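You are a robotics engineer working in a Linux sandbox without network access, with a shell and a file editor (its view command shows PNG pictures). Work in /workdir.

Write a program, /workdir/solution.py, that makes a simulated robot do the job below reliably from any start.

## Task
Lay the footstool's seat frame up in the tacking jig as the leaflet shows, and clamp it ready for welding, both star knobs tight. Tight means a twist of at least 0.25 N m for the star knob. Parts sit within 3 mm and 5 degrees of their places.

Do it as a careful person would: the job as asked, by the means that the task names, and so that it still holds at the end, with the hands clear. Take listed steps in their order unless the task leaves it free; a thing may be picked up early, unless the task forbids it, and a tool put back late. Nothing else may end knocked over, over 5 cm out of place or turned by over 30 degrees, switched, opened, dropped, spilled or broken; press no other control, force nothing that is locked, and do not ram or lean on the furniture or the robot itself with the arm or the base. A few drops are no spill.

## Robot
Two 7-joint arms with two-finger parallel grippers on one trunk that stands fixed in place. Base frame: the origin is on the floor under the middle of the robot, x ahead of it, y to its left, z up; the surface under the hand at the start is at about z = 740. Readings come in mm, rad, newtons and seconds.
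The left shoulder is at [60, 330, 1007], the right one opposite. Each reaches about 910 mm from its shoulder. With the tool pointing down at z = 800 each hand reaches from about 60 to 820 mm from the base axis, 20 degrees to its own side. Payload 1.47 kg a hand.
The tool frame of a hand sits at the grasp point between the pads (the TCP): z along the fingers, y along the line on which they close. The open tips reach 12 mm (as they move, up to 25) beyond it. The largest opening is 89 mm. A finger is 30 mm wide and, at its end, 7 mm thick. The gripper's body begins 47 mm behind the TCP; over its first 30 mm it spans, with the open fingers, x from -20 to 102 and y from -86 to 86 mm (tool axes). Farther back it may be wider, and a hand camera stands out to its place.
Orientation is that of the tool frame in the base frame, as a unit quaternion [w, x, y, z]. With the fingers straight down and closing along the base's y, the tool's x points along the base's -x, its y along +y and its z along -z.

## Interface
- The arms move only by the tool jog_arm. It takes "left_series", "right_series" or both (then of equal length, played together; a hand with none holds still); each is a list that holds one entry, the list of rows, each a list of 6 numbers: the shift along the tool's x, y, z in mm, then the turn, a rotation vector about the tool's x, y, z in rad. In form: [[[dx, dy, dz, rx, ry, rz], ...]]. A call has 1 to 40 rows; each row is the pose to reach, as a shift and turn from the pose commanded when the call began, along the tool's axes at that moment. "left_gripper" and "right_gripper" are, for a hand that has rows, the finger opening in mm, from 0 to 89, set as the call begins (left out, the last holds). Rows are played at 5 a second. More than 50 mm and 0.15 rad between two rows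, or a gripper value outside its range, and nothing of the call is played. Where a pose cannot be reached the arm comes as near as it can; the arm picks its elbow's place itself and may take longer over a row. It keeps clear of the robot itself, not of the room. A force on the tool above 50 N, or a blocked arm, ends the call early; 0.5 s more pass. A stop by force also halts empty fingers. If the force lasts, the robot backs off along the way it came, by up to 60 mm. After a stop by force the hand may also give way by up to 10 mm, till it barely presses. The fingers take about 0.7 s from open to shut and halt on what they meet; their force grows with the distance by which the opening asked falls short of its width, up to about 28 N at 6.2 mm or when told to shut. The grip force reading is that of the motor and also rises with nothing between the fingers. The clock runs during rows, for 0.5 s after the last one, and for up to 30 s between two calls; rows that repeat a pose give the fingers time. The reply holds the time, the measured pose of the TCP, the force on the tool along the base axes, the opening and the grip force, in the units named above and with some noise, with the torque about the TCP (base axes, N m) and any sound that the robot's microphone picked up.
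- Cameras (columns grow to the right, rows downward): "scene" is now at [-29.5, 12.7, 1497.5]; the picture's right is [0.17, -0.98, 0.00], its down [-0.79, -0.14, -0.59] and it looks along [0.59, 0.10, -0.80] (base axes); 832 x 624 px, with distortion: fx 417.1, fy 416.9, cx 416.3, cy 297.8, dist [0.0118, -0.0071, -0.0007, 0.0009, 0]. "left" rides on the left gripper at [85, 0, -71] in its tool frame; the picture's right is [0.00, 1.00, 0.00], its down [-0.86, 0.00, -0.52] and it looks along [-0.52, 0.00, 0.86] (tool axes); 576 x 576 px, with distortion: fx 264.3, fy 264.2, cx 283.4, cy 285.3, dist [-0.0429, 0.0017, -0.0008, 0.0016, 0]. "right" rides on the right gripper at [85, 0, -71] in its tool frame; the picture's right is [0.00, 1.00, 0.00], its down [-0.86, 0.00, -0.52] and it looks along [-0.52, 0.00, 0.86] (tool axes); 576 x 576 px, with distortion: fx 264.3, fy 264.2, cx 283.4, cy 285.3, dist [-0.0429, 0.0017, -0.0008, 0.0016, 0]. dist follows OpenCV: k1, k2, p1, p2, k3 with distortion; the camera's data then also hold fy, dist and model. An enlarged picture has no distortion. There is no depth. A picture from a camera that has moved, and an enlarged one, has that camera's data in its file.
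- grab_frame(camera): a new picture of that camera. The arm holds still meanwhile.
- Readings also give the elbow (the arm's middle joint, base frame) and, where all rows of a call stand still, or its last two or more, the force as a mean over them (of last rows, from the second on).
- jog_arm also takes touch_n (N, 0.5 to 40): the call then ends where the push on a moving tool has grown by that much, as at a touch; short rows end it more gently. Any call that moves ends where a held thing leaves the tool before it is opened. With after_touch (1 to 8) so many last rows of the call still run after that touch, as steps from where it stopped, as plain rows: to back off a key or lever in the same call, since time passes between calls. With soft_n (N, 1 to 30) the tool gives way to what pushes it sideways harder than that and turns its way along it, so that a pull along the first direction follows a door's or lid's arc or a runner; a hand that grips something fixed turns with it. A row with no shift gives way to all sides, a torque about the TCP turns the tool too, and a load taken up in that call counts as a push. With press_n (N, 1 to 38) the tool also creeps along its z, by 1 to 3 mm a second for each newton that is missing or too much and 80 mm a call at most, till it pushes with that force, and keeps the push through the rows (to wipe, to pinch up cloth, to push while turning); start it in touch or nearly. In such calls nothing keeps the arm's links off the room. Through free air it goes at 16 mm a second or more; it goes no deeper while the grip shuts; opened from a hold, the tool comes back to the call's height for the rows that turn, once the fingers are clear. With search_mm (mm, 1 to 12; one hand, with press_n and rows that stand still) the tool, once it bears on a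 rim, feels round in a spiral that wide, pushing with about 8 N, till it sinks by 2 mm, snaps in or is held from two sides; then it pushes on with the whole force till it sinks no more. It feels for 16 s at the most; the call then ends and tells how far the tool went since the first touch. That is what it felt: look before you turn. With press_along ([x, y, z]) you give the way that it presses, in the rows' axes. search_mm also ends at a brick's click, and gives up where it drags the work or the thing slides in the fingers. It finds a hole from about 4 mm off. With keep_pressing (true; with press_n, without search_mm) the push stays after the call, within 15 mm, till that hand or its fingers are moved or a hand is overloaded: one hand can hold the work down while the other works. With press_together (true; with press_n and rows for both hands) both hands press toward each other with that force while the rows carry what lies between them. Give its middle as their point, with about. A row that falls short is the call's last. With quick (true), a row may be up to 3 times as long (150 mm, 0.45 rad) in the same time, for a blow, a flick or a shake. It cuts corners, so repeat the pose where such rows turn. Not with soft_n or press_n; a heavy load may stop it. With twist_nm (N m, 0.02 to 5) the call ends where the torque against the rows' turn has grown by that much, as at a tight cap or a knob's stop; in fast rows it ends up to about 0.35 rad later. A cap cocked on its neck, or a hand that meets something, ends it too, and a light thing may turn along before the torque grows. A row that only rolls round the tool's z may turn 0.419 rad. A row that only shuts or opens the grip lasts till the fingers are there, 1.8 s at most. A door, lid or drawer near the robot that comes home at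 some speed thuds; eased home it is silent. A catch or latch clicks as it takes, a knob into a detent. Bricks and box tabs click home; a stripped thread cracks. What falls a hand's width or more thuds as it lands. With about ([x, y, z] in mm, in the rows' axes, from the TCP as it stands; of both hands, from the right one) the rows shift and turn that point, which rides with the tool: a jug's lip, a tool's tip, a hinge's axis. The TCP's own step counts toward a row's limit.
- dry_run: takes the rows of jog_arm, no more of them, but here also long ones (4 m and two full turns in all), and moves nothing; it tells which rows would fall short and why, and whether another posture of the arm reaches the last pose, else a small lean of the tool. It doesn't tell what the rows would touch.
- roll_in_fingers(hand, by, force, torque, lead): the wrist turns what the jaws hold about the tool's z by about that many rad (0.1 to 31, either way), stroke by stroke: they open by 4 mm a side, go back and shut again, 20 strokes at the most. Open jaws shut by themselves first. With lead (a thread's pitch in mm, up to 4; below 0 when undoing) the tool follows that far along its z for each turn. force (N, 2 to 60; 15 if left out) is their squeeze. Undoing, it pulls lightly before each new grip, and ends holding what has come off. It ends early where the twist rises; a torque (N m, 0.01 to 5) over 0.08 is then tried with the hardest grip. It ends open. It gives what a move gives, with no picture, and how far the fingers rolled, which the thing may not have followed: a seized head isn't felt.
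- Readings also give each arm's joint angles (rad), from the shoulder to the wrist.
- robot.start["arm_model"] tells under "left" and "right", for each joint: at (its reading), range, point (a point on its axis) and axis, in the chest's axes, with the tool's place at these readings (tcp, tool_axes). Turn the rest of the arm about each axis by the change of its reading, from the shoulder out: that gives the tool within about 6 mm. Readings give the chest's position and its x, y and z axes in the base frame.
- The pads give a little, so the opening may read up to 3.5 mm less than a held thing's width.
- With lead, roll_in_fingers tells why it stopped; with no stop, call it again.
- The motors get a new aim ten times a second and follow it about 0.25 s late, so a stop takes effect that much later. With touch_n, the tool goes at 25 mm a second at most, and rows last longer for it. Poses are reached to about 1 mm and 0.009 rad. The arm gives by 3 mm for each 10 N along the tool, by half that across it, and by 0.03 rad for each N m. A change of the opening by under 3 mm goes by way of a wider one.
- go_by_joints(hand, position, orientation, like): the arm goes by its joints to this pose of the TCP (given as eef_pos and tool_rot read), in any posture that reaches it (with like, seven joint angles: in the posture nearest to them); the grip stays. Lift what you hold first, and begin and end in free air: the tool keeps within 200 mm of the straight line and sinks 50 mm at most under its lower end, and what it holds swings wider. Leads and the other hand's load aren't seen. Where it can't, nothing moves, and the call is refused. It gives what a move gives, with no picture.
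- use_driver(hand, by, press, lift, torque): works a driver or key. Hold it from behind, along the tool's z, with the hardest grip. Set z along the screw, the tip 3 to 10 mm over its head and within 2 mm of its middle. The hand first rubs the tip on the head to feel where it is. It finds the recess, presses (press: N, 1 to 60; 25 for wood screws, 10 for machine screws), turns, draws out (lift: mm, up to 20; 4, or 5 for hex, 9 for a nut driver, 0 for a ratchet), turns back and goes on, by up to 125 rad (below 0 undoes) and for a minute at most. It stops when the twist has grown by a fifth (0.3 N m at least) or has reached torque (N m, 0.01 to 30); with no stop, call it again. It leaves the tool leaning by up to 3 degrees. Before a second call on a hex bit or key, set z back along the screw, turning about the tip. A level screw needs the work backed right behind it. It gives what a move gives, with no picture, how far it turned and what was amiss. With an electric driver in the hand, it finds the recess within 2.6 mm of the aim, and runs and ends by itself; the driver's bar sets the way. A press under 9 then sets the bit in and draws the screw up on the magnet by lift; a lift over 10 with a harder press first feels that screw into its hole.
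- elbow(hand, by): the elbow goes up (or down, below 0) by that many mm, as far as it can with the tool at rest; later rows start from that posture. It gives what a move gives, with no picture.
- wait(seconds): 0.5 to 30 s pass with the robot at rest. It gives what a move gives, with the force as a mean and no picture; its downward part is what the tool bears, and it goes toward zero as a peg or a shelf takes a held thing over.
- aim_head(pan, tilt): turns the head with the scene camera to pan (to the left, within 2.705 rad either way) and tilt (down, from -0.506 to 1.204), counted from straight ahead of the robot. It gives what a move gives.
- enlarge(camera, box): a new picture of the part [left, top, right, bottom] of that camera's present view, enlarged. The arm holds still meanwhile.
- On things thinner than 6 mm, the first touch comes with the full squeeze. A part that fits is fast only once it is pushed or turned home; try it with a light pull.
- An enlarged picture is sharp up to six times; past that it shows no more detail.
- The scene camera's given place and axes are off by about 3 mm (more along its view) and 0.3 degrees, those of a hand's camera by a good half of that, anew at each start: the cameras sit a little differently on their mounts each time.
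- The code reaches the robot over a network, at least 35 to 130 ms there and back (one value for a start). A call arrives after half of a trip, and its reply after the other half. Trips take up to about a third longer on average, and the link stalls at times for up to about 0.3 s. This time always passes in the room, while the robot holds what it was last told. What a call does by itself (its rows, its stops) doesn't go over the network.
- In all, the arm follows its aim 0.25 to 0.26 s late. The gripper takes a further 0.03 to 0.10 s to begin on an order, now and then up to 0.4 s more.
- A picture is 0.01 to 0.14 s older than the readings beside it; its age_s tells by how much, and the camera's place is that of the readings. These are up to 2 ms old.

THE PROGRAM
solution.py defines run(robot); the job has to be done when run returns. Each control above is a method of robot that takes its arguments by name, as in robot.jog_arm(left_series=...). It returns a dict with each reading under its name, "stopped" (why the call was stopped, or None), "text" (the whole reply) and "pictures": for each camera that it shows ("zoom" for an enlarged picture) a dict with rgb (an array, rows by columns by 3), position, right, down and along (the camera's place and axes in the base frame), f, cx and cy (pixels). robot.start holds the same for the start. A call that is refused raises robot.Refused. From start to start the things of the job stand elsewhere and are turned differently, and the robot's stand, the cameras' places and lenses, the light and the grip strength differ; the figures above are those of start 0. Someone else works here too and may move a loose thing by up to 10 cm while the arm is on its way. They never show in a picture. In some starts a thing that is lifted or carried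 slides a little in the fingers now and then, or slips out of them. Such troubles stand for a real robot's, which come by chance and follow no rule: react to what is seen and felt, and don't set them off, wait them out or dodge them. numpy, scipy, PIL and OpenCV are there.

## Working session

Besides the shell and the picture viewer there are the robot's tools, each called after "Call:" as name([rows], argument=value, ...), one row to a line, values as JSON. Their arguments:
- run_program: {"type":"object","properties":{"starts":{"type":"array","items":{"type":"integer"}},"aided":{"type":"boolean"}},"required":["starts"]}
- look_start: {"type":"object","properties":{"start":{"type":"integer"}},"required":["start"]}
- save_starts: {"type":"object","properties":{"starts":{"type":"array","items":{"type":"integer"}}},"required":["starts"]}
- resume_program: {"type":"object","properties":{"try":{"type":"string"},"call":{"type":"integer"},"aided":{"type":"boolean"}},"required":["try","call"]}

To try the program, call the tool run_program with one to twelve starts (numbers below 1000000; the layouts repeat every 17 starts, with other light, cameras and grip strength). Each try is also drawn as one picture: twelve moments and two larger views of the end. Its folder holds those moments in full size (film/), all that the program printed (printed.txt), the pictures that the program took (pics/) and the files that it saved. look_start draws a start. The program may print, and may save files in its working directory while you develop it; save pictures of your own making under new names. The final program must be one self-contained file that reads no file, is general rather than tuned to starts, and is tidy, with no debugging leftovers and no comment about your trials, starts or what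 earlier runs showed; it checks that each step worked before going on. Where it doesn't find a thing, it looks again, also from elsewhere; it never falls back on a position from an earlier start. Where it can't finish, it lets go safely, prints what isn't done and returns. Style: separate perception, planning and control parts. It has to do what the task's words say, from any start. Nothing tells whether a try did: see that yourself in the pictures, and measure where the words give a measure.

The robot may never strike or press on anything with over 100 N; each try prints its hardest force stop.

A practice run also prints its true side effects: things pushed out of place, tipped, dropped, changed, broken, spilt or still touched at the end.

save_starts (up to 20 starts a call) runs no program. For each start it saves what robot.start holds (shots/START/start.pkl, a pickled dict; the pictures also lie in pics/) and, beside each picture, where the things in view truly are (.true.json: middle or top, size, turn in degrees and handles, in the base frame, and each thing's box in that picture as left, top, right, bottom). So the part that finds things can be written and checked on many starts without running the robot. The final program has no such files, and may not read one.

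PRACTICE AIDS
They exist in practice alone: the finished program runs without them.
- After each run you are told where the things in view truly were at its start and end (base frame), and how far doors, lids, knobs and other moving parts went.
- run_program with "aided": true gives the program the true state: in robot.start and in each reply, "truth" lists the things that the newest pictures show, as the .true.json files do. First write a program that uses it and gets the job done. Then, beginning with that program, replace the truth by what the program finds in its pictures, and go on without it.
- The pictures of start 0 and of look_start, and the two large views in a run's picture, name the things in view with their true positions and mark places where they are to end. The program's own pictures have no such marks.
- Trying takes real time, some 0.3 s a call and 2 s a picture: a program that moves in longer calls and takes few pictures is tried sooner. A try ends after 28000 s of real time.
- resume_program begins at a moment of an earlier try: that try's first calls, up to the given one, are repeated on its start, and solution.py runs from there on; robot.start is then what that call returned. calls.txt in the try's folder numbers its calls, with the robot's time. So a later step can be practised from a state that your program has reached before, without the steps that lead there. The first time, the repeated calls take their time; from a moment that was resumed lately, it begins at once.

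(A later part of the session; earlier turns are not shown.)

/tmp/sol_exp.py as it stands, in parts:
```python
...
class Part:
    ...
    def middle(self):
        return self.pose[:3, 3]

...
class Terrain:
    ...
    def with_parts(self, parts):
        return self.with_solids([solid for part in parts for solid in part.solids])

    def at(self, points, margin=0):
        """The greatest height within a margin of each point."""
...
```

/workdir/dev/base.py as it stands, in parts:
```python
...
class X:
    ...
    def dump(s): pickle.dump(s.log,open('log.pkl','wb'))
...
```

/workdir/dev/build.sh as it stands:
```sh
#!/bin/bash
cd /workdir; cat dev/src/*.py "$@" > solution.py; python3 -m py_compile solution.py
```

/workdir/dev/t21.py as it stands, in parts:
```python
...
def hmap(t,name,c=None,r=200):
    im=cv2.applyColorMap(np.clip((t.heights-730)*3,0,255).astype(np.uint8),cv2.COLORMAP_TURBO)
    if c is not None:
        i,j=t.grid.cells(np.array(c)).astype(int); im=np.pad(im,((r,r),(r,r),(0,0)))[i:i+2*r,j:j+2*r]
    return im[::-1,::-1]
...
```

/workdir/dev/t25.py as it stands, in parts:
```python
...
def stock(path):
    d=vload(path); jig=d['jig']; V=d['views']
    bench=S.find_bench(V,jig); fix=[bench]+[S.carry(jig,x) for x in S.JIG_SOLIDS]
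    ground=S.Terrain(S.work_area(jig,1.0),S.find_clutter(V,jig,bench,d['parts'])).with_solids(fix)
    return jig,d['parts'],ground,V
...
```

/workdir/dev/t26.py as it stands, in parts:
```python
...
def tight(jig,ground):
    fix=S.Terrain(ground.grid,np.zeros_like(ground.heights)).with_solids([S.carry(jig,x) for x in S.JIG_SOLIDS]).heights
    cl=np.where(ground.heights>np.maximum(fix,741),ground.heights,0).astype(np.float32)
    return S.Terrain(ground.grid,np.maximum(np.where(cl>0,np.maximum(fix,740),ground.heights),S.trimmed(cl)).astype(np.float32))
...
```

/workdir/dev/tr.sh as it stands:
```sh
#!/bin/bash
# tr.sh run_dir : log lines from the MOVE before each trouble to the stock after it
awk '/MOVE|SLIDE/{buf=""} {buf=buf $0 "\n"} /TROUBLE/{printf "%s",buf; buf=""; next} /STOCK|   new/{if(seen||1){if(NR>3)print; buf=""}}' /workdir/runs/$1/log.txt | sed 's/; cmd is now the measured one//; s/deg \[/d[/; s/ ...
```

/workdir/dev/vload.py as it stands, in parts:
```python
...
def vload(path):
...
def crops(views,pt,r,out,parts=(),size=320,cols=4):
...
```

```bash
cd /workdir; ls runs/020_start59/film runs/020_start59/pics | tail -40; ls runs/020_start59/*stock*; cat dev/t25.py dev/vload.py
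```

```text
690_zoom.json
690_zoom.png
692_zoom.json
692_zoom.png
694_zoom.json
694_zoom.png
697_zoom.json
697_zoom.png
699_zoom.json
699_zoom.png
702_zoom.json
702_zoom.png
704_zoom.json
704_zoom.png
706_zoom.json
706_zoom.png
708_zoom.json
708_zoom.png
709_zoom.json
709_zoom.png
711_zoom.json
711_zoom.png
713_zoom.json
713_zoom.png
715_zoom.json
715_zoom.png
717_zoom.json
717_zoom.png
719_zoom.json
719_zoom.png
723_zoom.json
723_zoom.png
725_zoom.json
725_zoom.png
728_zoom.json
728_zoom.png
730_zoom.json
730_zoom.png
732_zoom.json
732_zoom.png
runs/020_start59/v048_stock.pkl
runs/020_start59/v116_stock.pkl
runs/020_start59/v271_stock.pkl
runs/020_start59/v407_stock.pkl
runs/020_start59/v529_stock.pkl
runs/020_start59/v565_stock.pkl
runs/020_start59/v651_stock.pkl
runs/020_start59/v676_stock.pkl
from vload import *
from t21 import hmap
def stock(path):
    d=vload(path); jig=d['jig']; V=d['views']
    bench=S.find_bench(V,jig); fix=[bench]+[S.carry(jig,x) for x in S.JIG_SOLIDS]
    ground=S.Terrain(S.work_area(jig,1.0),S.find_clutter(V,jig,bench,d['parts'])).with_solids(fix)
    return jig,d['parts'],ground,V
if __name__=='__main__':
    ims=[]
    for f,c in (('017_start42/v276',(651,569,747)),('017_start48/v285',(803,241,747))):
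        jig,parts,ground,V=stock(f'/workdir/runs/{f}_stock.pkl')
        pickle.dump((jig,[(p.kind.name,p.pose,p.place) for p in parts],ground.heights),open(f'/workdir/data/case{f[9:11]}.pkl','wb'))
        ims.append(cv2.resize(hmap(ground.with_parts(parts),'',c,100),(400,400),interpolation=0))
        crops(V,c,100,'/tmp/b.png',[],400,2); ims.append(cv2.imread('/tmp/b.png')[:400])
    cv2.imwrite('/tmp/a.png',np.vstack([np.hstack(ims[:2]),np.hstack(ims[2:])]))
from dbg import *
import pickle,cv2,numpy as np
K={k.name:k for k in S.LEAFLET_ORDER}
def vload(path):
    d=pickle.load(open(path,'rb')); cams={}
    for n,c in d['cams'].items():
        cams[n]=S.Camera(); cams[n].__dict__.update(c)
    vs=[]
    for p in d['views']:
        p=dict(p); p['rgb']=cv2.imdecode(p['rgb'],1); v=S.View(p,cams[p['name']],p['tool'],p['blockers']); v.name=p['name']; vs.append(v)
    d['views']=vs; d['parts']=[S.Part(K[n],p,1.0,pl) for n,p,pl in d['parts']]
    return d
def crops(views,pt,r,out,parts=(),size=320,cols=4):
    ims=[]
    for v in views:
        c=v.project(np.asarray(pt,float)); sc=v.pixels_per_mm(np.asarray(pt,float))
        if (c<0).any() or (c>v.size).any(): continue
        w=2*r*sc; k=size/w; o=c-w/2
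        im=cv2.warpAffine(np.clip(v.colour*1.3,0,255).astype(np.uint8),np.array([[k,0,-k*o[0]],[0,k,-k*o[1]]]),(size,size),flags=cv2.INTER_CUBIC)
        for p in parts:
            for q in (v.project(S.outline(v,p,2.0)[0])-o)*k: cv2.circle(im,tuple(np.round(q).astype(int)),0,(0,255,0),-1)
        cv2.putText(im,f'{v.name} {sc:.1f}',(3,14),0,.5,(255,255,0),1); ims.append(im)
    while len(ims)%cols: ims.append(np.zeros_like(ims[0]))
    cv2.imwrite(out,np.vstack([np.hstack(ims[i:i+cols]) for i in range(0,len(ims),cols)])[...,::-1])
```

View /workdir/runs/020_start59/film.png

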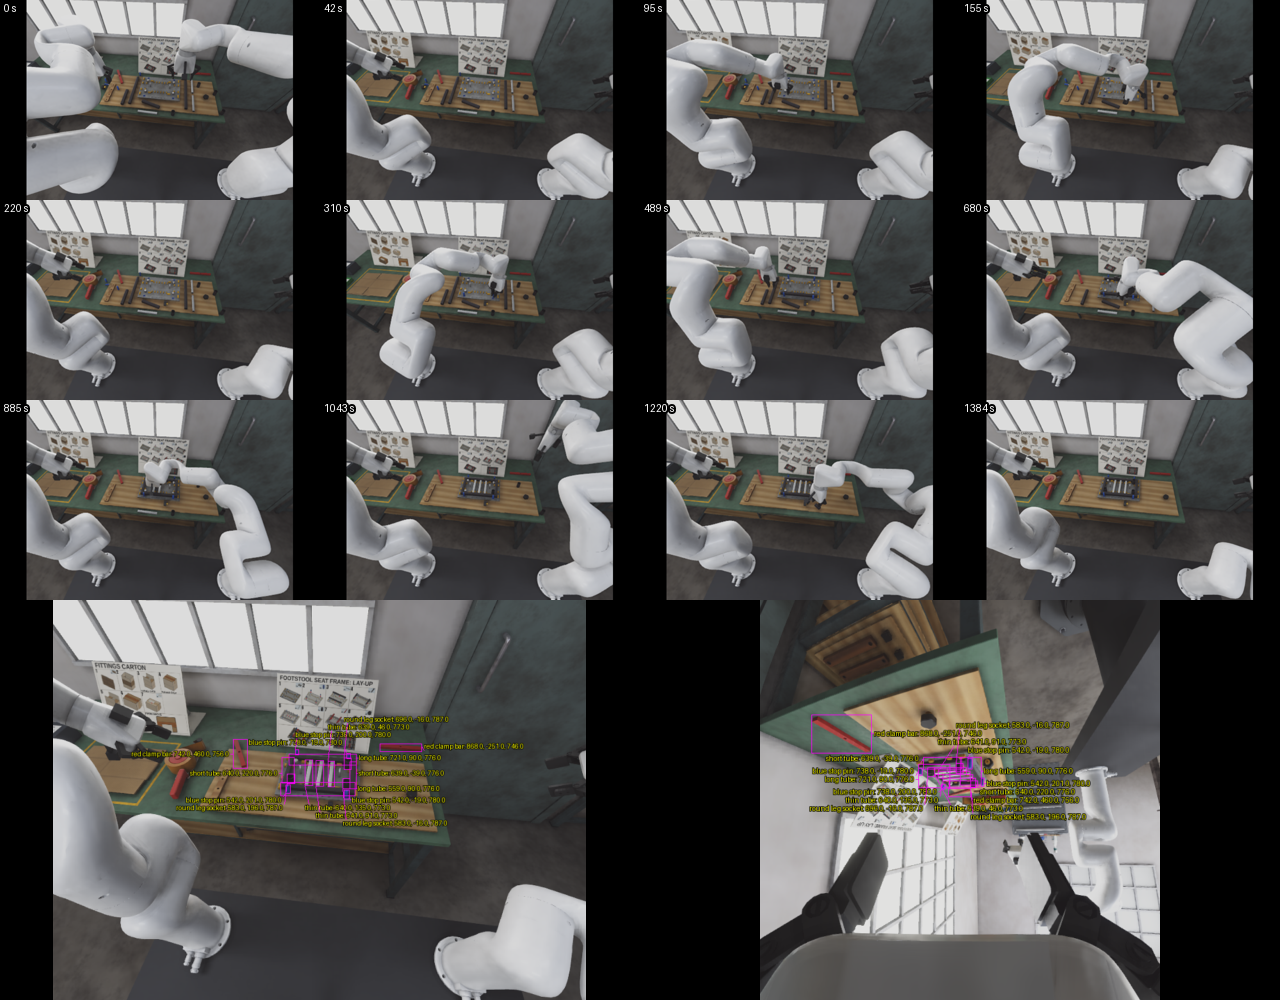

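```bash
cd /workdir/dev; ls ../runs/020_start59/film; cat > t30.py <<'E'
from vload import *
d=vload('/workdir/runs/020_start59/v529_stock.pkl')
ims=[cv2.resize(v.rgb,(640,int(640*v.rgb.shape[0]/v.rgb.shape[1]))) for v in d['views'][:2]]
cv2.imwrite('/tmp/a.png',np.hstack([cv2.resize(v.rgb,(832,624)) for v in d['views'][:2]])[...,::-1])
E
python3 t30.py; head -30 ../runs/020_start59/printed.txt
```

```text
00_0s.png
01_42s.png
02_95s.png
03_155s.png
04_220s.png
05_310s.png
06_489s.png
07_680s.png
08_885s.png
09_1043s.png
10_1220s.png
11_1384s.png
Looking again, as the left arm was stopped: stopped in row 8 (left hand): the held thing left the tool; the commanded pose is now the measured one.
Looking again, as the left arm was stopped: stopped in row 11 (left hand): the held thing left the tool; the commanded pose is now the measured one.
Looking again, as a short tube does not seem to sit in its place.
Looking again, as the left arm was stopped: stopped in row 1 (left hand): the held thing left the tool; the commanded pose is now the measured one.
Looking again, as the right arm was stopped: stopped in row 14 (right hand): the held thing left the tool; the commanded pose is now the measured one.
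Looking again, as no leg socket can be brought to its place.
Looking again, as no leg socket can be brought to its place.
Stopped, as no leg socket can be brought to its place.
Not done: leg sockets, clamp bars, star knobs.
```

View /tmp/a.png

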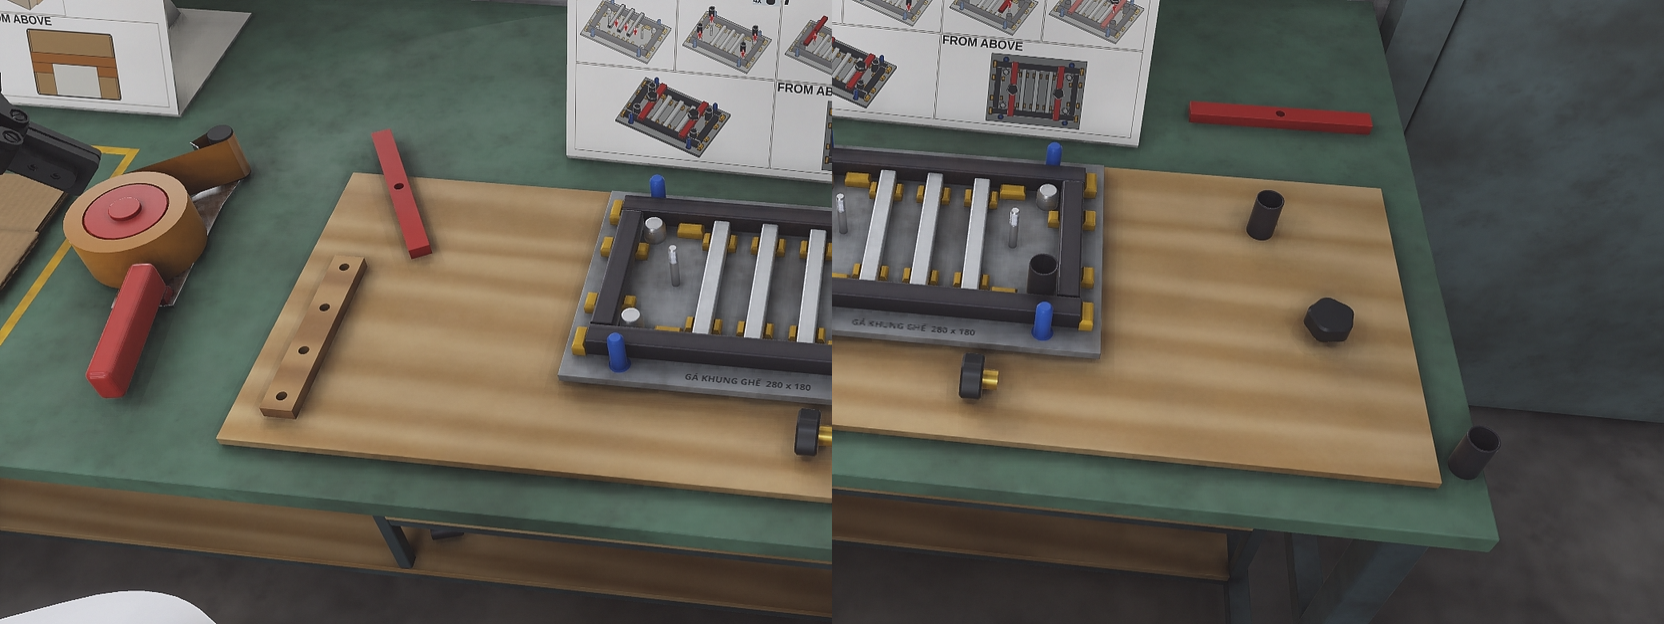

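```bash
cd /workdir; for n in 48 52 55 57 60 61 63 64; do echo == $n; bash dev/tr.sh 020_start$n | grep -v "loose m[01].[6-90]\|  grip\|STOCK" | cut -c1-140; done
```

```text
== 48
[150 316] MOVE stop pin lying [480.0, 308.0, 757.0] > 3 left c3.1 lean 35/55 open 24.0
[159 342]   stop:  7 (left hand): the held thing left the tool [687.7, 125.3, 857.2] F [0.3, -0.3, 0.1] w 0.0
[159 342] TROUBLE the left arm was stopped:  7 (left hand): the held thing left the tool; the commanded  [0.0, 18.8]
[188 406]    new stop pin [674.6, 97.2, 773.0] yaw -47.0 z axis [0.59, -0.81, 0.0] m 0.91 None
[266 573] MOVE short tube upright [639.0, 247.0, 760.0] > 1 left c0.7 lean 0/0 open 30.0
[275 597]   stop:  1 (left hand): the held thing left the tool [638.7, 248.8, 837.7] F [-0.3, -0.8, 0.3] w 0.1
[275 597] TROUBLE the left arm was stopped:  1 (left hand): the held thing left the tool; the commanded  [0.1, 24.6]
[303 661]    new short tube [639.4, 252.3, 759.9] yaw -0.0 z axis [-0.0, 0.0, 1.0] m 0.98 None
== 52
[259 492] MOVE thin tube upright [368.0, -215.0, 748.0] > 1 left c1.3 lean 0/0 open 20.0
[268 507]   stop:  1 (left hand): the held thing left the tool [368.5, -214.3, 834.3] F [-0.6, -0.8, 2.1] w 0.0
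[268 507] TROUBLE the left arm was stopped:  1 (left hand): the held thing left the tool; the commanded  [0.0, 24.3]
[297 569]    new thin tube [359.7, -212.3, 747.5] yaw 107.0 z axis [-0.0, 0.0, 1.0] m 1.0 None
[440 822] MOVE clamp bar upright [615.0, -225.0, 756.0] > 0 right c0.8 lean 0/0 open 30.0
[447 835]   stop:  6 (right hand): the held thing left the tool [627.8, -227.1, 836.9] F [-0.2, 1.0, -0.1] w 0.0
[447 835] TROUBLE the right arm was stopped:  6 (right hand): the held thing left the tool; the commande [29.3, 0.0]
[475 898]    new star knob [600.8, -101.7, 765.0] yaw -8.0 z axis [0.0, -0.0, 1.0] m 0.94 None
== 55
[453 912] MOVE star knob upright [539.0, -434.0, 765.0] > 1 right c0.3 lean 0/0 open 48.0
[456 922]   loose m-0.88 d [-0.3, 1.8, 0.0] d[-0.0, 0.0, -6.5]
[458 922]   loose m-0.65 d [0.1, 1.8, 0.0] d[-0.0, 0.0, -6.2]
[458 922] TROUBLE a star knob is not where it was [24.7, 47.3]
[486 980]    new star knob [496.8, -366.9, 765.0] yaw -12.0 z axis [0.0, -0.0, 1.0] m 0.98 None
== 57
== 60
== 61
[131 277] MOVE long tube upright [655.0, -215.0, 760.0] > 0 right c0.8 lean 0/0 open 30.0
[137 294]   feel True err [0.1, -0.5, 8.0] 3N
[137 294] TROUBLE the fingers touched something on the way to a long tube [18.8, 29.6]
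[164 358]    new long tube [631.7, -232.1, 759.9] yaw 0.0 z axis [-0.0, 0.0, 1.0] m 0.87 None
[164 358]    new star knob [568.1, 452.1, 757.6] yaw -119.0 z axis [-0.01, 1.0, -0.0] m 0.78 None
== 63
== 64
[310 640]    new thin tube [722.1, -516.5, 747.2] yaw -177.0 z axis [-0.0, -0.0, 1.0] m 1.0 None
[462 937]    new clamp bar [899.5, -387.0, 746.0] yaw 48.0 z axis [-0.0, -0.0, 1.0] m 0.98 None
[495 1026]    new clamp bar [908.8, -395.2, 746.0] yaw 42.0 z axis [0.0, 0.0, 1.0] m 1.0 None
```

```bash
cd /workdir; bash dev/tr.sh 020_start65 | cut -c1-150
```

```text
[75 157] MOVE stop pin lying [749.0, 175.0, 747.0] > None left c7.9 lean 25/25 open 24.0
[78 170]   loose m0.99 d [-0.2, -0.5, 0.0] d[-0.0, -0.0, -0.2]
[82 176]   grip 0.1 22.5 F [0.8, 0.3, 0.0]
[82 176] TROUBLE the fingers missed a stop pin [0.1, 89.0]
[111 241] STOCK 19 placed 0 jig [589.95, -9.99, 766.01] real 358
[111 241]    new stop pin [788.3, 110.2, 747.0] yaw -158.0 z axis [-0.06, -1.0, 0.0] m 0.92 None
[150 313] MOVE stop pin lying [420.0, 30.0, 757.0] > 0 right c2.5 lean 65/25 open 24.0
[155 340]   loose m0.95 d [1.1, -0.2, -0.0] d[0.0, 0.0, -0.3]
[158 345]   grip 13.5 27.7 F [0.6, 0.2, -0.6]
[163 358]   hand m0.83 d [0.2, 0.0, 0.0] d[-0.0, -0.0, -0.0]
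[169 367]   feel True err [2.3, 1.5, 8.7] 4N
[170 369]   feel True err [-0.3, -0.3, 8.6] 9N
[171 386]   SEARCH [477.9, -106.8, 796.7] [-0.1, -2.7, -1.9] 
[172 388]   feel False err [1.4, -2.1, 0.5] 3N
[176 391]   seat m-0.72 d [1.6, 0.2, 0.1] d[0.0, -0.0, -0.0]
[176 391] TROUBLE a stop pin does not seem to sit in its place [18.7, 18.7]
[204 453] STOCK 19 placed 2 jig [589.95, -9.99, 766.01] real 622
[204 453]    new stop pin [503.5, -133.2, 773.1] yaw 137.0 z axis [0.8, -0.6, -0.0] m 0.92 None
[204 453] MOVE stop pin lying [504.0, -133.0, 773.0] > None right c4.1 lean 15/15 open 24.0
[206 468]   loose m0.90 d [0.4, -0.4, -0.0] d[-0.0, 0.0, 0.4]
[209 473]   grip 13.4 27.7 F [-0.5, -0.3, -0.3]
[210 475]   stop:  6 (right hand): the held thing left the tool [497.6, -125.8, 856.9] F [-1.2, 0.7, -0.2] w 0.0
[210 475] TROUBLE the right arm was stopped:  6 (right hand): the held thing left the tool; the commande [88.8, 0.0]
[238 536] STOCK 19 placed 2 jig [589.95, -9.99, 766.01] real 711
[238 536]    new stop pin [509.0, -133.6, 773.0] yaw -163.0 z axis [-0.8, 0.6, 0.0] m 0.83 None
[238 536] MOVE stop pin lying [509.0, -134.0, 773.0] > 2 right c3.1 lean 45/45 open 24.0
[241 551]   loose m0.85 d [-1.9, 1.3, -0.0] d[0.0, 0.0, 1.2]
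[246 558]   grip 14.0 27.7 F [-0.2, 0.2, 0.9]
[250 566]   hand m0.80 d [0.0, -0.0, 0.0] d[0.0, -0.1, 0.0]
[256 576]   feel True err [1.6, -1.3, 4.0] 4N
[257 577]   feel False err [-0.5, 0.7, 3.7] 9N
[258 584]   SEARCH [685.1, -151.5, 801.0] [2.7, -8.5, -1.1] 
[259 585]   feel False err [-0.3, 0.1, 2.4] 9N
[260 587]   feel False err [0.6, 0.3, 1.7] 3N
[264 590]   seat m-0.56 d [1.2, 0.6, 0.0] d[0.0, -0.0, -0.0]
[264 590] TROUBLE a stop pin does not seem to sit in its place [88.8, 18.7]
[293 651] STOCK 19 placed 2 jig [589.95, -9.99, 766.01] real 843
[293 651]    new stop pin [691.0, -102.4, 773.0] yaw 84.0 z axis [-0.18, -0.98, -0.0] m 0.92 None
[293 651] MOVE stop pin lying [691.0, -102.0, 773.0] > 0 right c3.1 lean 50/40 open 24.0
[296 663]   loose m0.89 d [0.3, 0.3, -0.0] d[-0.0, 0.0, 0.7]
[301 670]   grip 13.8 27.4 F [0.4, 0.1, 0.7]
[305 678]   hand m0.72 d [0.3, -0.1, 0.3] d[0.0, 0.0, -0.0]
[311 687]   feel True err [-0.5, -0.8, 8.8] 4N
[312 689]   feel False err [-0.2, 0.9, 1.1] 9N
[316 692]   seat m1.00 d [-0.2, -1.0, -0.3] d[0.0, 0.0, -0.0]
[316 692] TROUBLE no stop pin can be brought to its place [88.8, 18.6]
[345 762] STOCK 19 placed 3 jig [589.95, -9.99, 766.01] real 973
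[345 762] TROUBLE no stop pin can be brought to its place [88.8, 88.8]
[371 817] STOCK 19 placed 3 jig [589.95, -9.99, 766.01] real 1037
[371 817] TROUBLE no stop pin can be brought to its place [88.8, 88.8]
[397 870] STOCK 19 placed 3 jig [589.95, -9.99, 766.01] real 1096
[397 870] TROUBLE no stop pin can be brought to its place [88.8, 88.8]
```

```bash
cd /workdir; for d in runs/017_* runs/020_*; do awk -v D=${d#runs/} '/MOVE/{if(p)print D,o; p=($0~/MOVE stop pin/ && $0!~/> None/); o=""; if(p){match($0,/> [0-9] (left|right)/); a=substr($0,RSTART,RLENGTH); match($0,/lean [0-9]+\/[0-9]+/); o=a" "substr($0,RSTART,RLENGTH)}} p&&/feel/{match($0,/(True|False) err \[[^]]*\] [0-9]+N/); o=o" | "substr($0,RSTART,1) substr($0,RSTART+9,RLENGTH-9)} p&&/SEARCH/{o=o" SEARCH"} p&&/seat/{match($0,/m-?[0-9.]+ d \[[^]]*\]/); o=o" seat "substr($0,RSTART,RLENGTH)}' $d/log.txt; done | sed 's/, /,/g' > /tmp/pins.txt; wc -l /tmp/pins.txt; grep -c "T" /tmp/pins.txt; grep -v "lean [0-9]*/[0-9] " /tmp/pins.txt | cut -c10-170 | head -60
```

```text
81 /tmp/pins.txt
18
35 > 2 left lean 20/20 | T[0.1,0.4,7.2] 4N | F [0.1,-0.1,1.1] 9N seat m1.00 d [0.5,-0.8,-0.1]
35 > 3 left lean 30/30 | F [0.8,-0.4,1.1] 4N seat m1.00 d [0.4,-0.2,-0.1]
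35 > 0 left lean 45/45 | T[-0.1,-0.3,2.2] 4N seat m1.00 d [0.2,-0.1,-0.5]
36 > 1 right lean 10/10 | F [-0.1,0.1,1.6] 4N seat m1.00 d [-0.2,-0.5,-0.1]
36 > 2 left lean 20/20 | F [0.2,-0.5,1.1] 4N seat m1.00 d [0.7,0.2,-0.8]
37 > 3 left lean 10/10 | F [0.4,-0.2,0.9] 4N seat m1.00 d [-0.1,-1.2,0.5]
37 > 2 right lean 20/20 | F [0.6,0.0,1.0] 4N seat m1.00 d [0.9,-0.4,-0.6]
37 > 1 right lean 35/55 | F [0.3,-0.4,1.3] 4N seat m0.99 d [0.3,-0.1,-0.5]
38 > 2 left lean 20/20 | F [0.2,0.2,1.2] 4N seat m1.00 d [-0.2,0.4,-0.0]
38 > 3 left lean 30/30 | T[-0.2,-1.3,9.0] 4N | T[-0.1,-0.5,9.0] 9N SEARCH | F [0.2,-0.5,0.0] 3N seat m1.00 d [0.2,0.1,-0.3]
38 > 0 left lean 30/30 | T[-0.4,-0.6,8.8] 4N | T[0.0,-0.1,8.8] 9N SEARCH | F [1.1,0.2,0.0] 3N seat m1.00 d [-0.5,-1.8,0.7]
42 > 3 left lean 20/20
42 > 3 left lean 40/40 | F [0.3,0.3,1.1] 4N seat m0.95 d [0.7,0.9,-0.4]
44 > 0 left lean 10/10 | F [-0.6,-0.1,1.7] 4N seat m1.00 d [-0.1,0.1,-0.5]
44 > 3 left lean 30/30 | F [0.4,0.3,1.3] 4N seat m1.00 d [0.7,0.5,-0.1]
44 > 2 right lean 30/30 | F [-0.1,-0.3,1.2] 4N seat m1.00 d [-0.5,0.0,-0.4]
47 > 2 right lean 20/20 | F [-0.5,0.2,1.4] 4N seat m1.00 d [0.0,-0.7,-0.3]
47 > 3 left lean 30/30 | T[-0.1,-0.5,7.3] 4N | F [0.0,0.0,1.6] 9N seat m0.97 d [0.5,0.4,-1.4]
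47 > 0 right lean 65/25 | F [-0.2,-1.1,0.4] 4N seat m1.00 d [0.5,-0.4,-0.1]
42 > 0 left lean 0/0
42 > 0 left lean 10/10 | T[-0.1,0.5,1.5] 4N seat m1.00 d [-0.0,0.3,0.2]
42 > 3 left lean 45/45 | F [0.1,-0.0,1.5] 4N seat m0.90 d [0.8,-0.2,0.1]
42 > 1 right lean 35/55 | F [-0.3,0.2,1.5] 4N seat m1.00 d [0.2,0.4,-0.1]
42 > 2 left lean 30/30 | F [0.5,-0.1,1.2] 4N seat m1.00 d [0.9,0.5,-0.4]
48 > 2 right lean 10/10 | F [-0.2,0.1,1.5] 4N seat m1.00 d [-0.2,0.5,-0.1]
48 > 0 right lean 65/25 | F [-0.3,-0.4,1.4] 4N seat m1.00 d [-0.2,-0.1,-0.0]
48 > 3 left lean 35/55
48 > 3 right lean 65/25 | F [0.2,-0.1,1.1] 4N seat m1.00 d [0.1,0.8,0.3]
52 > 2 left lean 20/20 | T[0.5,-0.7,1.3] 4N seat m1.00 d [0.9,-0.1,-0.7]
52 > 3 left lean 30/30 | F [0.1,0.1,0.3] 4N seat m1.00 d [0.2,0.6,-0.6]
52 > 1 right lean 45/45 | F [-0.3,0.0,1.3] 4N seat m1.00 d [-0.5,-0.2,-0.2]
54 > 0 right lean 10/10 | T[-0.1,-0.8,1.6] 4N seat m1.00 d [-0.2,-0.3,0.2]
54 > 2 right lean 20/20 | T[0.4,0.2,2.2] 4N seat m1.00 d [0.3,0.1,0.2]
54 > 3 right lean 35/55 | F [0.0,-0.6,1.5] 4N seat m1.00 d [-0.1,-0.4,0.2]
55 > 2 left lean 20/20 | F [-0.7,-0.4,1.5] 4N seat m1.00 d [-0.5,-0.7,0.3]
55 > 3 left lean 30/30 | F [-0.5,0.1,1.3] 4N seat m1.00 d [-0.3,-0.3,0.2]
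55 > 0 left lean 30/30 | F [-0.3,-0.4,1.3] 4N seat m1.00 d [-0.4,1.9,-1.2]
57 > 3 left lean 20/20 | F [0.3,0.8,1.1] 4N seat m1.00 d [0.1,0.7,-0.0]
57 > 2 right lean 65/25 | F [0.4,-0.6,0.8] 4N seat m1.00 d [0.1,-0.4,-0.1]
59 > 0 left lean 10/10 | F [-0.4,0.3,1.4] 4N seat m1.00 d [-0.2,0.4,-0.4]
59 > 3 left lean 40/40 | F [0.3,0.1,1.5] 4N seat m0.99 d [0.3,0.2,0.0]
59 > 2 right lean 35/55 | F [0.5,-1.0,3.1] 4N | F [0.5,-1.0,3.1] 9N | F [0.5,-1.0,3.1] 9N seat m1.00 d [0.3,0.5,0.4]
59 > 3 left lean 45/45 | F [0.3,-0.0,0.9] 4N seat m1.00 d [0.3,0.1,-0.1]
60 > 0 left lean 20/20 | T[0.8,-0.2,3.4] 4N | F [0.0,-0.1,3.4] 9N | F [0.0,-0.1,3.4] 9N seat m1.00 d [0.6,-0.1,0.3]
60 > 2 right lean 20/20 | F [0.7,0.8,1.6] 4N seat m1.00 d [0.8,0.4,-0.2]
60 > 3 left lean 30/30 | F [0.6,-0.6,1.7] 4N seat m1.00 d [0.2,-0.3,0.3]
61 > 0 left lean 10/10 | F [0.4,-0.6,1.2] 4N seat m0.99 d [0.4,-0.7,-0.0]
61 > 2 right lean 30/30 | F [-0.2,-0.5,1.4] 4N seat m1.00 d [0.0,-0.2,0.1]
61 > 3 left lean 30/30 | F [0.6,-0.0,1.4] 4N seat m0.99 d [0.9,-0.3,-0.2]
63 > 2 right lean 20/20 | F [-0.5,0.4,1.6] 4N seat m1.00 d [-0.5,0.6,0.1]
63 > 3 left lean 40/40 | F [-0.1,-0.1,2.2] 4N | F [-0.0,-0.1,2.2] 9N | F [-0.0,-0.1,2.2] 9N seat m1.00 d [0.4,-0.2,-0.1]
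64 > 2 right lean 20/20 | F [0.6,-0.3,1.3] 4N seat m1.00 d [1.1,-0.7,-0.4]
64 > 3 left lean 30/30 | F [0.3,0.3,1.7] 4N seat m0.92 d [0.2,0.8,-1.5]
64 > 0 right lean 65/25 | T[0.3,0.0,3.5] 3N
64 > 0 right lean 65/25 | F [-0.2,-1.0,0.3] 4N seat m1.00 d [0.2,-0.5,-0.0]
65 > 3 left lean 10/10 | F [0.3,0.4,1.4] 4N seat m1.00 d [0.9,0.4,-0.1]
65 > 0 right lean 65/25 | T[2.3,1.5,8.7] 4N | T[-0.3,-0.3,8.6] 9N SEARCH | F [1.4,-2.1,0.5] 3N seat m-0.72 d [1.6,0.2,0.1]
65 > 2 right lean 45/45 | T[1.6,-1.3,4.0] 4N | F [-0.5,0.7,3.7] 9N SEARCH | F [-0.3,0.1,2.4] 9N | F [0.6,0.3,1.7] 3N seat m-0.56 d [1.2,0.6,0.0]
```

```bash
cd /workdir; cat dev/src/20_views.py | sed -n 1,282p
```

```text
# =============================================================================
# Perception: cameras and calibration
# =============================================================================

def given_camera_pose(picture):
    pose = shift(picture["position"])
    axes = np.column_stack([picture["right"], picture["down"], picture["along"]])
    pose[:3, :3] = Rotation.from_matrix(axes).as_matrix()
    return pose


class Camera:
    """What has been learnt about one camera: the errors of its given pose, and its colour cast."""

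    def __init__(self):
        self.base_error = np.zeros(6)       # shift and turn along the base axes
        self.mount_error = np.zeros(6)      # shift and turn along its own axes
        self.gains = np.ones(3, np.float32)

    def true_pose(self, given):
        pose = turn(-self.base_error[3:]) @ given
        pose[:3, 3] = given[:3, 3] - self.base_error[:3]
        return pose @ shift(self.mount_error[:3]) @ turn(self.mount_error[3:])


class View:
    """An undistorted picture with its camera, and the robot's solids that may hide things."""

    def __init__(self, picture, camera, tool=None, blockers=()):
        self.rgb = np.asarray(picture["rgb"])
        self.focal = float(picture["f"])
        self.centre = np.array([picture["cx"], picture["cy"]]) - 0.5     # pixels count from their middles
        self.given = given_camera_pose(picture)
        self.camera = camera
        self.tool = tool
        self.blockers = list(blockers)
        self.size = np.array(self.rgb.shape[1::-1])
        self.refresh()

    def refresh(self):
        """Take up the camera's calibration as it now stands."""
        self.pose = self.camera.true_pose(self.given)
        self.eye = self.pose[:3, 3]
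        self._cache = {}

    def project(self, points):
        local = (np.asarray(points, float) - self.eye) @ self.pose[:3, :3]
        return local[..., :2] / np.maximum(local[..., 2:], 1.0) * self.focal + self.centre

    def on_plane(self, pixels, z):
        flat = (np.asarray(pixels, float) - self.centre) / self.focal
        rays = np.concatenate([flat, np.ones_like(flat[..., :1])], -1) @ self.pose[:3, :3].T
        return self.eye + rays * (z - self.eye[2]) / np.minimum(rays[..., 2:], -1e-3)

    def pixels_per_mm(self, point):
        return self.focal / max((point - self.eye) @ self.pose[:3, 2], 1.0)

    def ignoring(self, solids):
        """The same view, with what lies behind or before some more solids left out."""
        view = copy.copy(self)
        view._cache = {**self._cache, "free": self.free * (1 - self.silhouette(solids, 2))}
        return view

    def cached(self, name, make):
        if name not in self._cache:
            self._cache[name] = make()
        return self._cache[name]

    @property
    def colour(self):
        """The picture with the camera's colour cast taken out."""
        return self.rgb * self.camera.gains

    @property
    def free(self):
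        """1 where the robot is not in the way."""
        return self.cached("free", lambda: 1 - self.silhouette(self.blockers, 2))

    @property
    def smooth(self):
        return self.cached("smooth", lambda: cv2.GaussianBlur(self.colour, (0, 0), 0.9))

    def likeness(self, colour):
        """How much each pixel looks like one of the named colours, from 0 to 1."""
        maps = self.cached("likeness", lambda: {name: (255 * likeness).astype(np.uint8)
                                                for name, likeness in sort_colours(self.smooth).items()})
        return maps[colour] / np.float32(255)

    def silhouette(self, solids, margin=0):
        """The pixels that convex solids cover, widened by a margin in pixels."""
        mask = np.zeros(self.rgb.shape[:2], np.uint8)
        for corners in solids:
            depth = (corners - self.eye) @ self.pose[:3, 2]
            if depth.max() > 10 and (depth.min() > 10 or len(corners := self._clip(corners, depth))):
                outline = cv2.convexHull(np.clip(self.project(corners), -3e4, 3e4).astype(np.float32))
                cv2.fillConvexPoly(mask, np.round(outline * 8).astype(np.int32), 1, shift=3)
        return grow(mask, margin)

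    @staticmethod
    def _clip(corners, depth, near=10.0):
        """Cut off what lies behind the lens."""
        ahead, behind = corners[depth > near], corners[depth <= near]
        a, b = depth[depth > near][:, None, None], depth[depth <= near][None, :, None]
        cuts = ahead[:, None] + (behind[None] - ahead[:, None]) * (a - near) / (a - b)
        return np.vstack([ahead, cuts.reshape(-1, 3)])

    def sample(self, image, points, outside=0):
        """An image's values where a 2-D grid of points appears."""
        return sample(image, self.project(points), outside)

    def level(self, image, grid, z):
        """An image as it would be if all that it shows lay flat on a grid at height z."""
        plane = np.column_stack([grid.step * Y, grid.step * X, np.r_[grid.low, z] - self.eye])
        lens = np.array([[self.focal, 0, self.centre[0]], [0, self.focal, self.centre[1]], [0, 0, 1]])
        return cv2.warpPerspective(image, lens @ self.pose[:3, :3].T @ plane, grid.shape[::-1],
                                   flags=cv2.INTER_LINEAR | cv2.WARP_INVERSE_MAP)


def sample(image, pixels, outside=0):
    pixels = np.clip(pixels, -1e4, 1e4).astype(np.float32)
    return cv2.remap(image, pixels[..., 0], pixels[..., 1], cv2.INTER_LINEAR,
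                     borderMode=cv2.BORDER_CONSTANT, borderValue=(outside,) * 4)


def disc(radius):
    span = np.arange(-int(radius), int(radius) + 1)
    return (np.hypot(*np.meshgrid(span, span)) <= radius + 0.3).astype(np.uint8)


def grow(image, radius):
    return cv2.dilate(image, disc(radius)) if radius >= 1 else image


class Grid:
    """A level raster; rows run along the base's x and columns along its y."""

    def __init__(self, low, high, step):
        self.low, self.step = np.array(low[:2], float), step
        self.shape = tuple(np.round((np.array(high[:2]) - self.low) / step).astype(int) + 1)

    def points(self, z):
        cells = np.moveaxis(np.indices(self.shape), 0, -1)
        return np.dstack([self.low + cells * self.step, np.broadcast_to(z, self.shape)])

    def cells(self, points):
        return (np.asarray(points)[..., :2] - self.low) / self.step

    def place(self, cell):
        return self.low + np.asarray(cell) * self.step

    def footprint(self, corners):
        """The cells under a convex solid."""
        mask = np.zeros(self.shape, np.uint8)
        outline = cv2.convexHull(self.cells(corners)[:, ::-1].astype(np.float32))
        return cv2.fillConvexPoly(mask, np.round(outline * 8).astype(np.int32), 1, shift=3)


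def ramp(values, low, high):
    return np.clip((values - low) / (high - low), 0, 1).astype(np.float32)


def tints(colour):
    """Warmth (red against blue) and greenness of each pixel, whatever its brightness."""
    red, green, blue = np.moveaxis(np.log(colour + 8), -1, 0)
    return red - blue, green - (red + blue) / 2


def sort_colours(colour):
    warmth, greenness = tints(colour)
    value = colour.mean(-1)
    neutral = ramp(np.abs(warmth - 0.05), 0.33, 0.22) * ramp(greenness, 0.08, 0.03)
    unlike_floor = ramp(greenness + value / 1000, 0.065, 0.03)
    return {"blue": ramp(-warmth, 0.25, 0.55),
            "red": ramp(-greenness, 0.12, 0.28) * ramp(warmth, 0.2, 0.45),
            "dark": neutral * ramp(value + 500 * greenness, 125, 85) * (0.75 + 0.25 * unlike_floor),
            "steel": neutral * ramp(greenness, -0.06, -0.03)
            * (0.6 * ramp(value, 50, 105) + 0.4 * ramp(value, 105, 220)),
            "chrome": ramp(np.abs(warmth - 0.2), 0.5, 0.35) * ramp(value, 30, 60),
            "brass": ramp(warmth, 0.3, 0.7) * ramp(greenness, -0.1, 0),
            "wood": ramp(warmth, 0.22, 0.34) * ramp(greenness, -0.06, -0.01),
            "green": ramp(greenness, 0.04, 0.09) * ramp(warmth, 0.4, 0.25),
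            "white": ramp(value, 130, 150)}


def find_jig(view):
    """The jig's pose to a few mm, from its pattern of yellow stops on grey; or None."""
    grid = Grid((150, -600), (1050, 600), 3.0)
    colour = view.level(view.colour, grid, PLATE_Z + STOP_HEIGHT / 2)
    warmth = tints(colour)[0]
    yellow = ramp(warmth, 0.3, 0.8)
    grey = ramp(-np.abs(warmth), -0.35, -0.2) * ramp(colour.mean(-1), 35, 60)
    patch = Grid((-210, -210), (210, 210), grid.step)
    best = (0.0, None)
    for yaw in np.radians(np.arange(-90, 90, 3)):
        turned = turn(yaw * Z)
        on_stops = sum(patch.footprint(carry(turned, stop)) for stop in STOP_SOLIDS).clip(0, 1)
        between = patch.footprint(carry(turned, PLATE_SOLID)) * (1 - grow(on_stops, 2))
        score = (mean_under(yellow, on_stops) - mean_under(yellow, between)) \
            * mean_under(grey, between)
        cell = np.unravel_index(score.argmax(), score.shape)
        if score[cell] > best[0]:
            best = (score[cell], shift((*grid.place(cell), PLATE_Z)) @ turned)
    return best[1] if best[0] > 0.25 else None


def mean_under(image, stencil):
    """The image's mean under a stencil, for every place of the stencil's middle."""
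    kernel = stencil.astype(np.float32) / max(stencil.sum(), 1)
    return cv2.filter2D(image, -1, kernel, borderType=cv2.BORDER_CONSTANT)


def find_ring(view, near):
    """The pixel at the middle of the blue ring round a hole that lies near a point; or None."""
    grid = Grid(near - 24, near + 24, 0.2)
    points = grid.points(near[2])
    blueness = cv2.GaussianBlur(-tints(view.sample(view.colour, points))[0], (0, 0), 1.5)
    plain, blue = np.median(blueness), np.percentile(blueness, 96)
    if blue - plain < 0.3:
        return None
    mask = (blueness > (plain + blue) / 2) & (view.sample(view.free, points) > 0)
    outlines = cv2.findContours(mask.astype(np.uint8), cv2.RETR_EXTERNAL, cv2.CHAIN_APPROX_NONE)[0]
    if not outlines:
        return None
    rim = grid.place(max(outlines, key=len)[:, 0, ::-1]) - near[:2]
    middle = np.linalg.lstsq(np.c_[2 * rim, np.ones(len(rim))], (rim ** 2).sum(1), rcond=None)[0][:2]
    radii = np.linalg.norm(rim - middle, axis=1)
    if radii.std() > 0.3 or abs(radii.mean() - RING_RADIUS) > 1.0:
        return None
    return view.project(near + (*middle, 0))


def balance_colours(camera, views, jig):
    """Set a camera's gains so that the bare middle of the steel plate comes out grey."""
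    patch = carry(jig, Grid((-20, -50), (20, 50), 2.0).points(0.0))
    seen = [view.sample(view.rgb, patch)[view.sample(view.free, patch) > 0] for view in views]
    grey = np.median(np.vstack(seen), axis=0)
    camera.gains = (grey.mean() / grey).astype(np.float32)


def fit_base_error(camera, views):
    """Find the part of a hand camera's error that stays put in the base frame as the hand turns."""
    def misfit(x):
        camera.base_error = x[:6]
        mount = HAND_CAMERA @ shift(x[6:9]) @ turn(x[9:])
        gaps = np.array([inverse(view.tool @ mount) @ camera.true_pose(view.given) for view in views])
        return np.r_[gaps[:, :3, 3].ravel() / 0.15, rotation_vector(gaps).ravel() / 0.0008,
                     x / np.tile(np.repeat((2.0, 0.004), 3), 2)]

    camera.base_error = least_squares(misfit, np.zeros(12), x_scale="jac").x[:6]


def calibrate(views, jig):
    """Fit the jig's pose and the cameras' mounts to the rings that the views show.

    Returns the jig's pose and the misfit in mm; None for a camera that saw too few rings.
    """
    cameras = list({id(view.camera): view.camera for view in views}.values())
    sightings = [(view, hole, pixel) for view in views for hole in HOLES
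                 if (pixel := find_ring(view, carry(jig, hole))) is not None]
    if any(sum(view.camera is camera for view, _, _ in sightings) < 3 for camera in cameras):
        return None
    spread = np.concatenate([np.repeat((2.0, 0.004), 3) * (1 if any(
        view.camera is camera and view.tool is not None for view in views) else 2)
        for camera in cameras])

    def apply(x):
        for camera, error in zip(cameras, x[4:].reshape(-1, 6)):
            camera.mount_error = error
        for view in views:
            view.refresh()
        return shift(x[:3]) @ jig @ turn(x[3] * Z)

    def misfit(x):
        pose = apply(x)
        errors = [(view.project(carry(pose, hole)) - pixel) / view.pixels_per_mm(carry(pose, hole))
                  for view, hole, pixel in sightings]
        return np.r_[np.ravel(errors) / 0.2, x[4:] / spread, x[2] / 1.0]

    fit = least_squares(misfit, np.zeros(4 + len(spread)), x_scale="jac", loss="soft_l1", f_scale=2)
    return apply(fit.x), 0.2 * np.std(fit.fun[:2 * len(sightings)])
```

```bash
cd /workdir/dev; bash build.sh; cat t26.py t21.py | head -90; ls ../runs/020_start65/*stock*
```

```text
from mc import *
K={k.name:k for k in S.LEAFLET_ORDER}
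def case(n):
    jig,P,h=pickle.load(open(f'/workdir/data/case{n}.pkl','rb'))
    return jig,[S.Part(K[k],p,1,pl) for k,p,pl in P],S.Terrain(S.work_area(jig,1.),h)
def tight(jig,ground):
    fix=S.Terrain(ground.grid,np.zeros_like(ground.heights)).with_solids([S.carry(jig,x) for x in S.JIG_SOLIDS]).heights
    cl=np.where(ground.heights>np.maximum(fix,741),ground.heights,0).astype(np.float32)
    return S.Terrain(ground.grid,np.maximum(np.where(cl>0,np.maximum(fix,740),ground.heights),S.trimmed(cl)).astype(np.float32))
def play(jig,parts,ground,kind,n=10):
    for it in range(n):
        if all(p.place is not None for p in parts if p.kind is kind): print('done'); return
        t0=time.time()
        for nm,g in (('full',ground),('tight',tight(jig,ground))):
            m=S.Planner(jig,g,parts).next_move(kind)
            if m: break
        if not m: print('FAIL'); return
        print(nm,type(m).__name__,m.part.kind.name,m.part.middle,'>',m.target[:3,3],getattr(m,'place',None),m.side,round(m.cost,1),lean(m.pick),f'{time.time()-t0:.0f}s')
        m.part.pose=m.target; m.part.place=getattr(m,'place',None)
if __name__=='__main__':
    for n in (42,48): play(*case(n),S.PIN)
    cases=pickle.load(open('/workdir/data/mc.pkl','rb'))
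    s,ki,idx,mode,pose=cases[706]; jig,parts,ground,p=state(s,ki,idx); p.pose=pose
    play(jig,parts,ground,S.PIN)
from t18 import *
import cv2
np.set_printoptions(precision=1,suppress=True,linewidth=150)
def upto(s,kind):
    jig,parts,ground=world(s)
    for k in S.LEAFLET_ORDER:
        if k is kind: break
        for i,p in enumerate([p for p in parts if p.kind is k]): p.pose=jig@k.places[i]; p.place=i
    return jig,parts,ground
def hmap(t,name,c=None,r=200):
    im=cv2.applyColorMap(np.clip((t.heights-730)*3,0,255).astype(np.uint8),cv2.COLORMAP_TURBO)
    if c is not None:
        i,j=t.grid.cells(np.array(c)).astype(int); im=np.pad(im,((r,r),(r,r),(0,0)))[i:i+2*r,j:j+2*r]
    return im[::-1,::-1]
if __name__=='__main__':
  ims=[]
  for s,kind,c in ((4,S.THIN_TUBE,(223,-387)),(4,S.BAR,(443,434)),(13,S.BAR,(915,-396))):
    jig,parts,ground=upto(s,kind); pl=S.Planner(jig,ground,parts)
    p=min([p for p in parts if p.kind is kind],key=lambda p:np.linalg.norm(p.middle[:2]-c))
    ims.append(hmap(ground.with_parts(parts),'',c))
    print(s,kind.name,[pl.picks(sd,p).costs.min(initial=99) for sd in S.SIDES])
    R=[]
    for sl in pl.slides(p):
        q=pl.suppose(p,sl.target); R.append((pl.onward_cost(q,0),sl.cost,*q.middle[:2],np.degrees(S.heading(q.pose[:3,0])),lean(sl.pick),*[pl.picks(sd,q).costs.min(initial=99) for sd in S.SIDES]))
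    print(np.array(sorted(R))[:8])
  cv2.imwrite('/tmp/a.png',np.hstack(ims))
../runs/020_start65/v048_stock.pkl
../runs/020_start65/v111_stock.pkl
../runs/020_start65/v204_stock.pkl
../runs/020_start65/v238_stock.pkl
../runs/020_start65/v293_stock.pkl
../runs/020_start65/v345_stock.pkl
../runs/020_start65/v371_stock.pkl
../runs/020_start65/v397_stock.pkl
```

```bash
cd /workdir/dev; cat > t31.py <<'E'
from t25 import *
jig,parts,ground,V=stock('/workdir/runs/020_start65/v345_stock.pkl')
print([(p.middle.round(),p.place) for p in parts if p.kind is S.PIN])
pin=S.Part(S.PIN,[p for p in parts if p.kind is S.PIN and p.place is None][0].pose)
pickle.dump((jig,[(p.kind.name,p.pose,p.place) for p in parts],ground.heights),open('/workdir/data/case65.pkl','wb'))
from t26 import tight
c=pin.middle
a=cv2.resize(hmap(ground.with_parts(parts),'',c,100),(400,400),interpolation=0)
b=cv2.resize(hmap(tight(jig,ground).with_parts(parts),'',c,100),(400,400),interpolation=0)
crops(V,c,60,'/tmp/b.png',[],400,4); im=cv2.imread('/tmp/b.png')
cv2.imwrite('/tmp/a.png',np.vstack([np.hstack([a,b,a*0,a*0]),im[:800]]))
for g in (ground,tight(jig,ground)):
    print([int(g.at(np.array([x,c[1],0.]))) for x in range(780,860,4)])
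E
python3 t31.py
```

```text
[(array([492., 100., 780.]), 1), (array([687., 100., 780.]), 3), (array([788., 110., 747.]), None), (array([ 492., -120.,  780.]), 0)]
[886, 874, 874, 874, 874, 874, 874, 862, 862, 862, 862, 862, 862, 862, 862, 862, 862, 862, 862, 862]
[740, 782, 792, 802, 812, 822, 817, 817, 817, 817, 817, 817, 817, 817, 817, 817, 817, 817, 805, 805]
```

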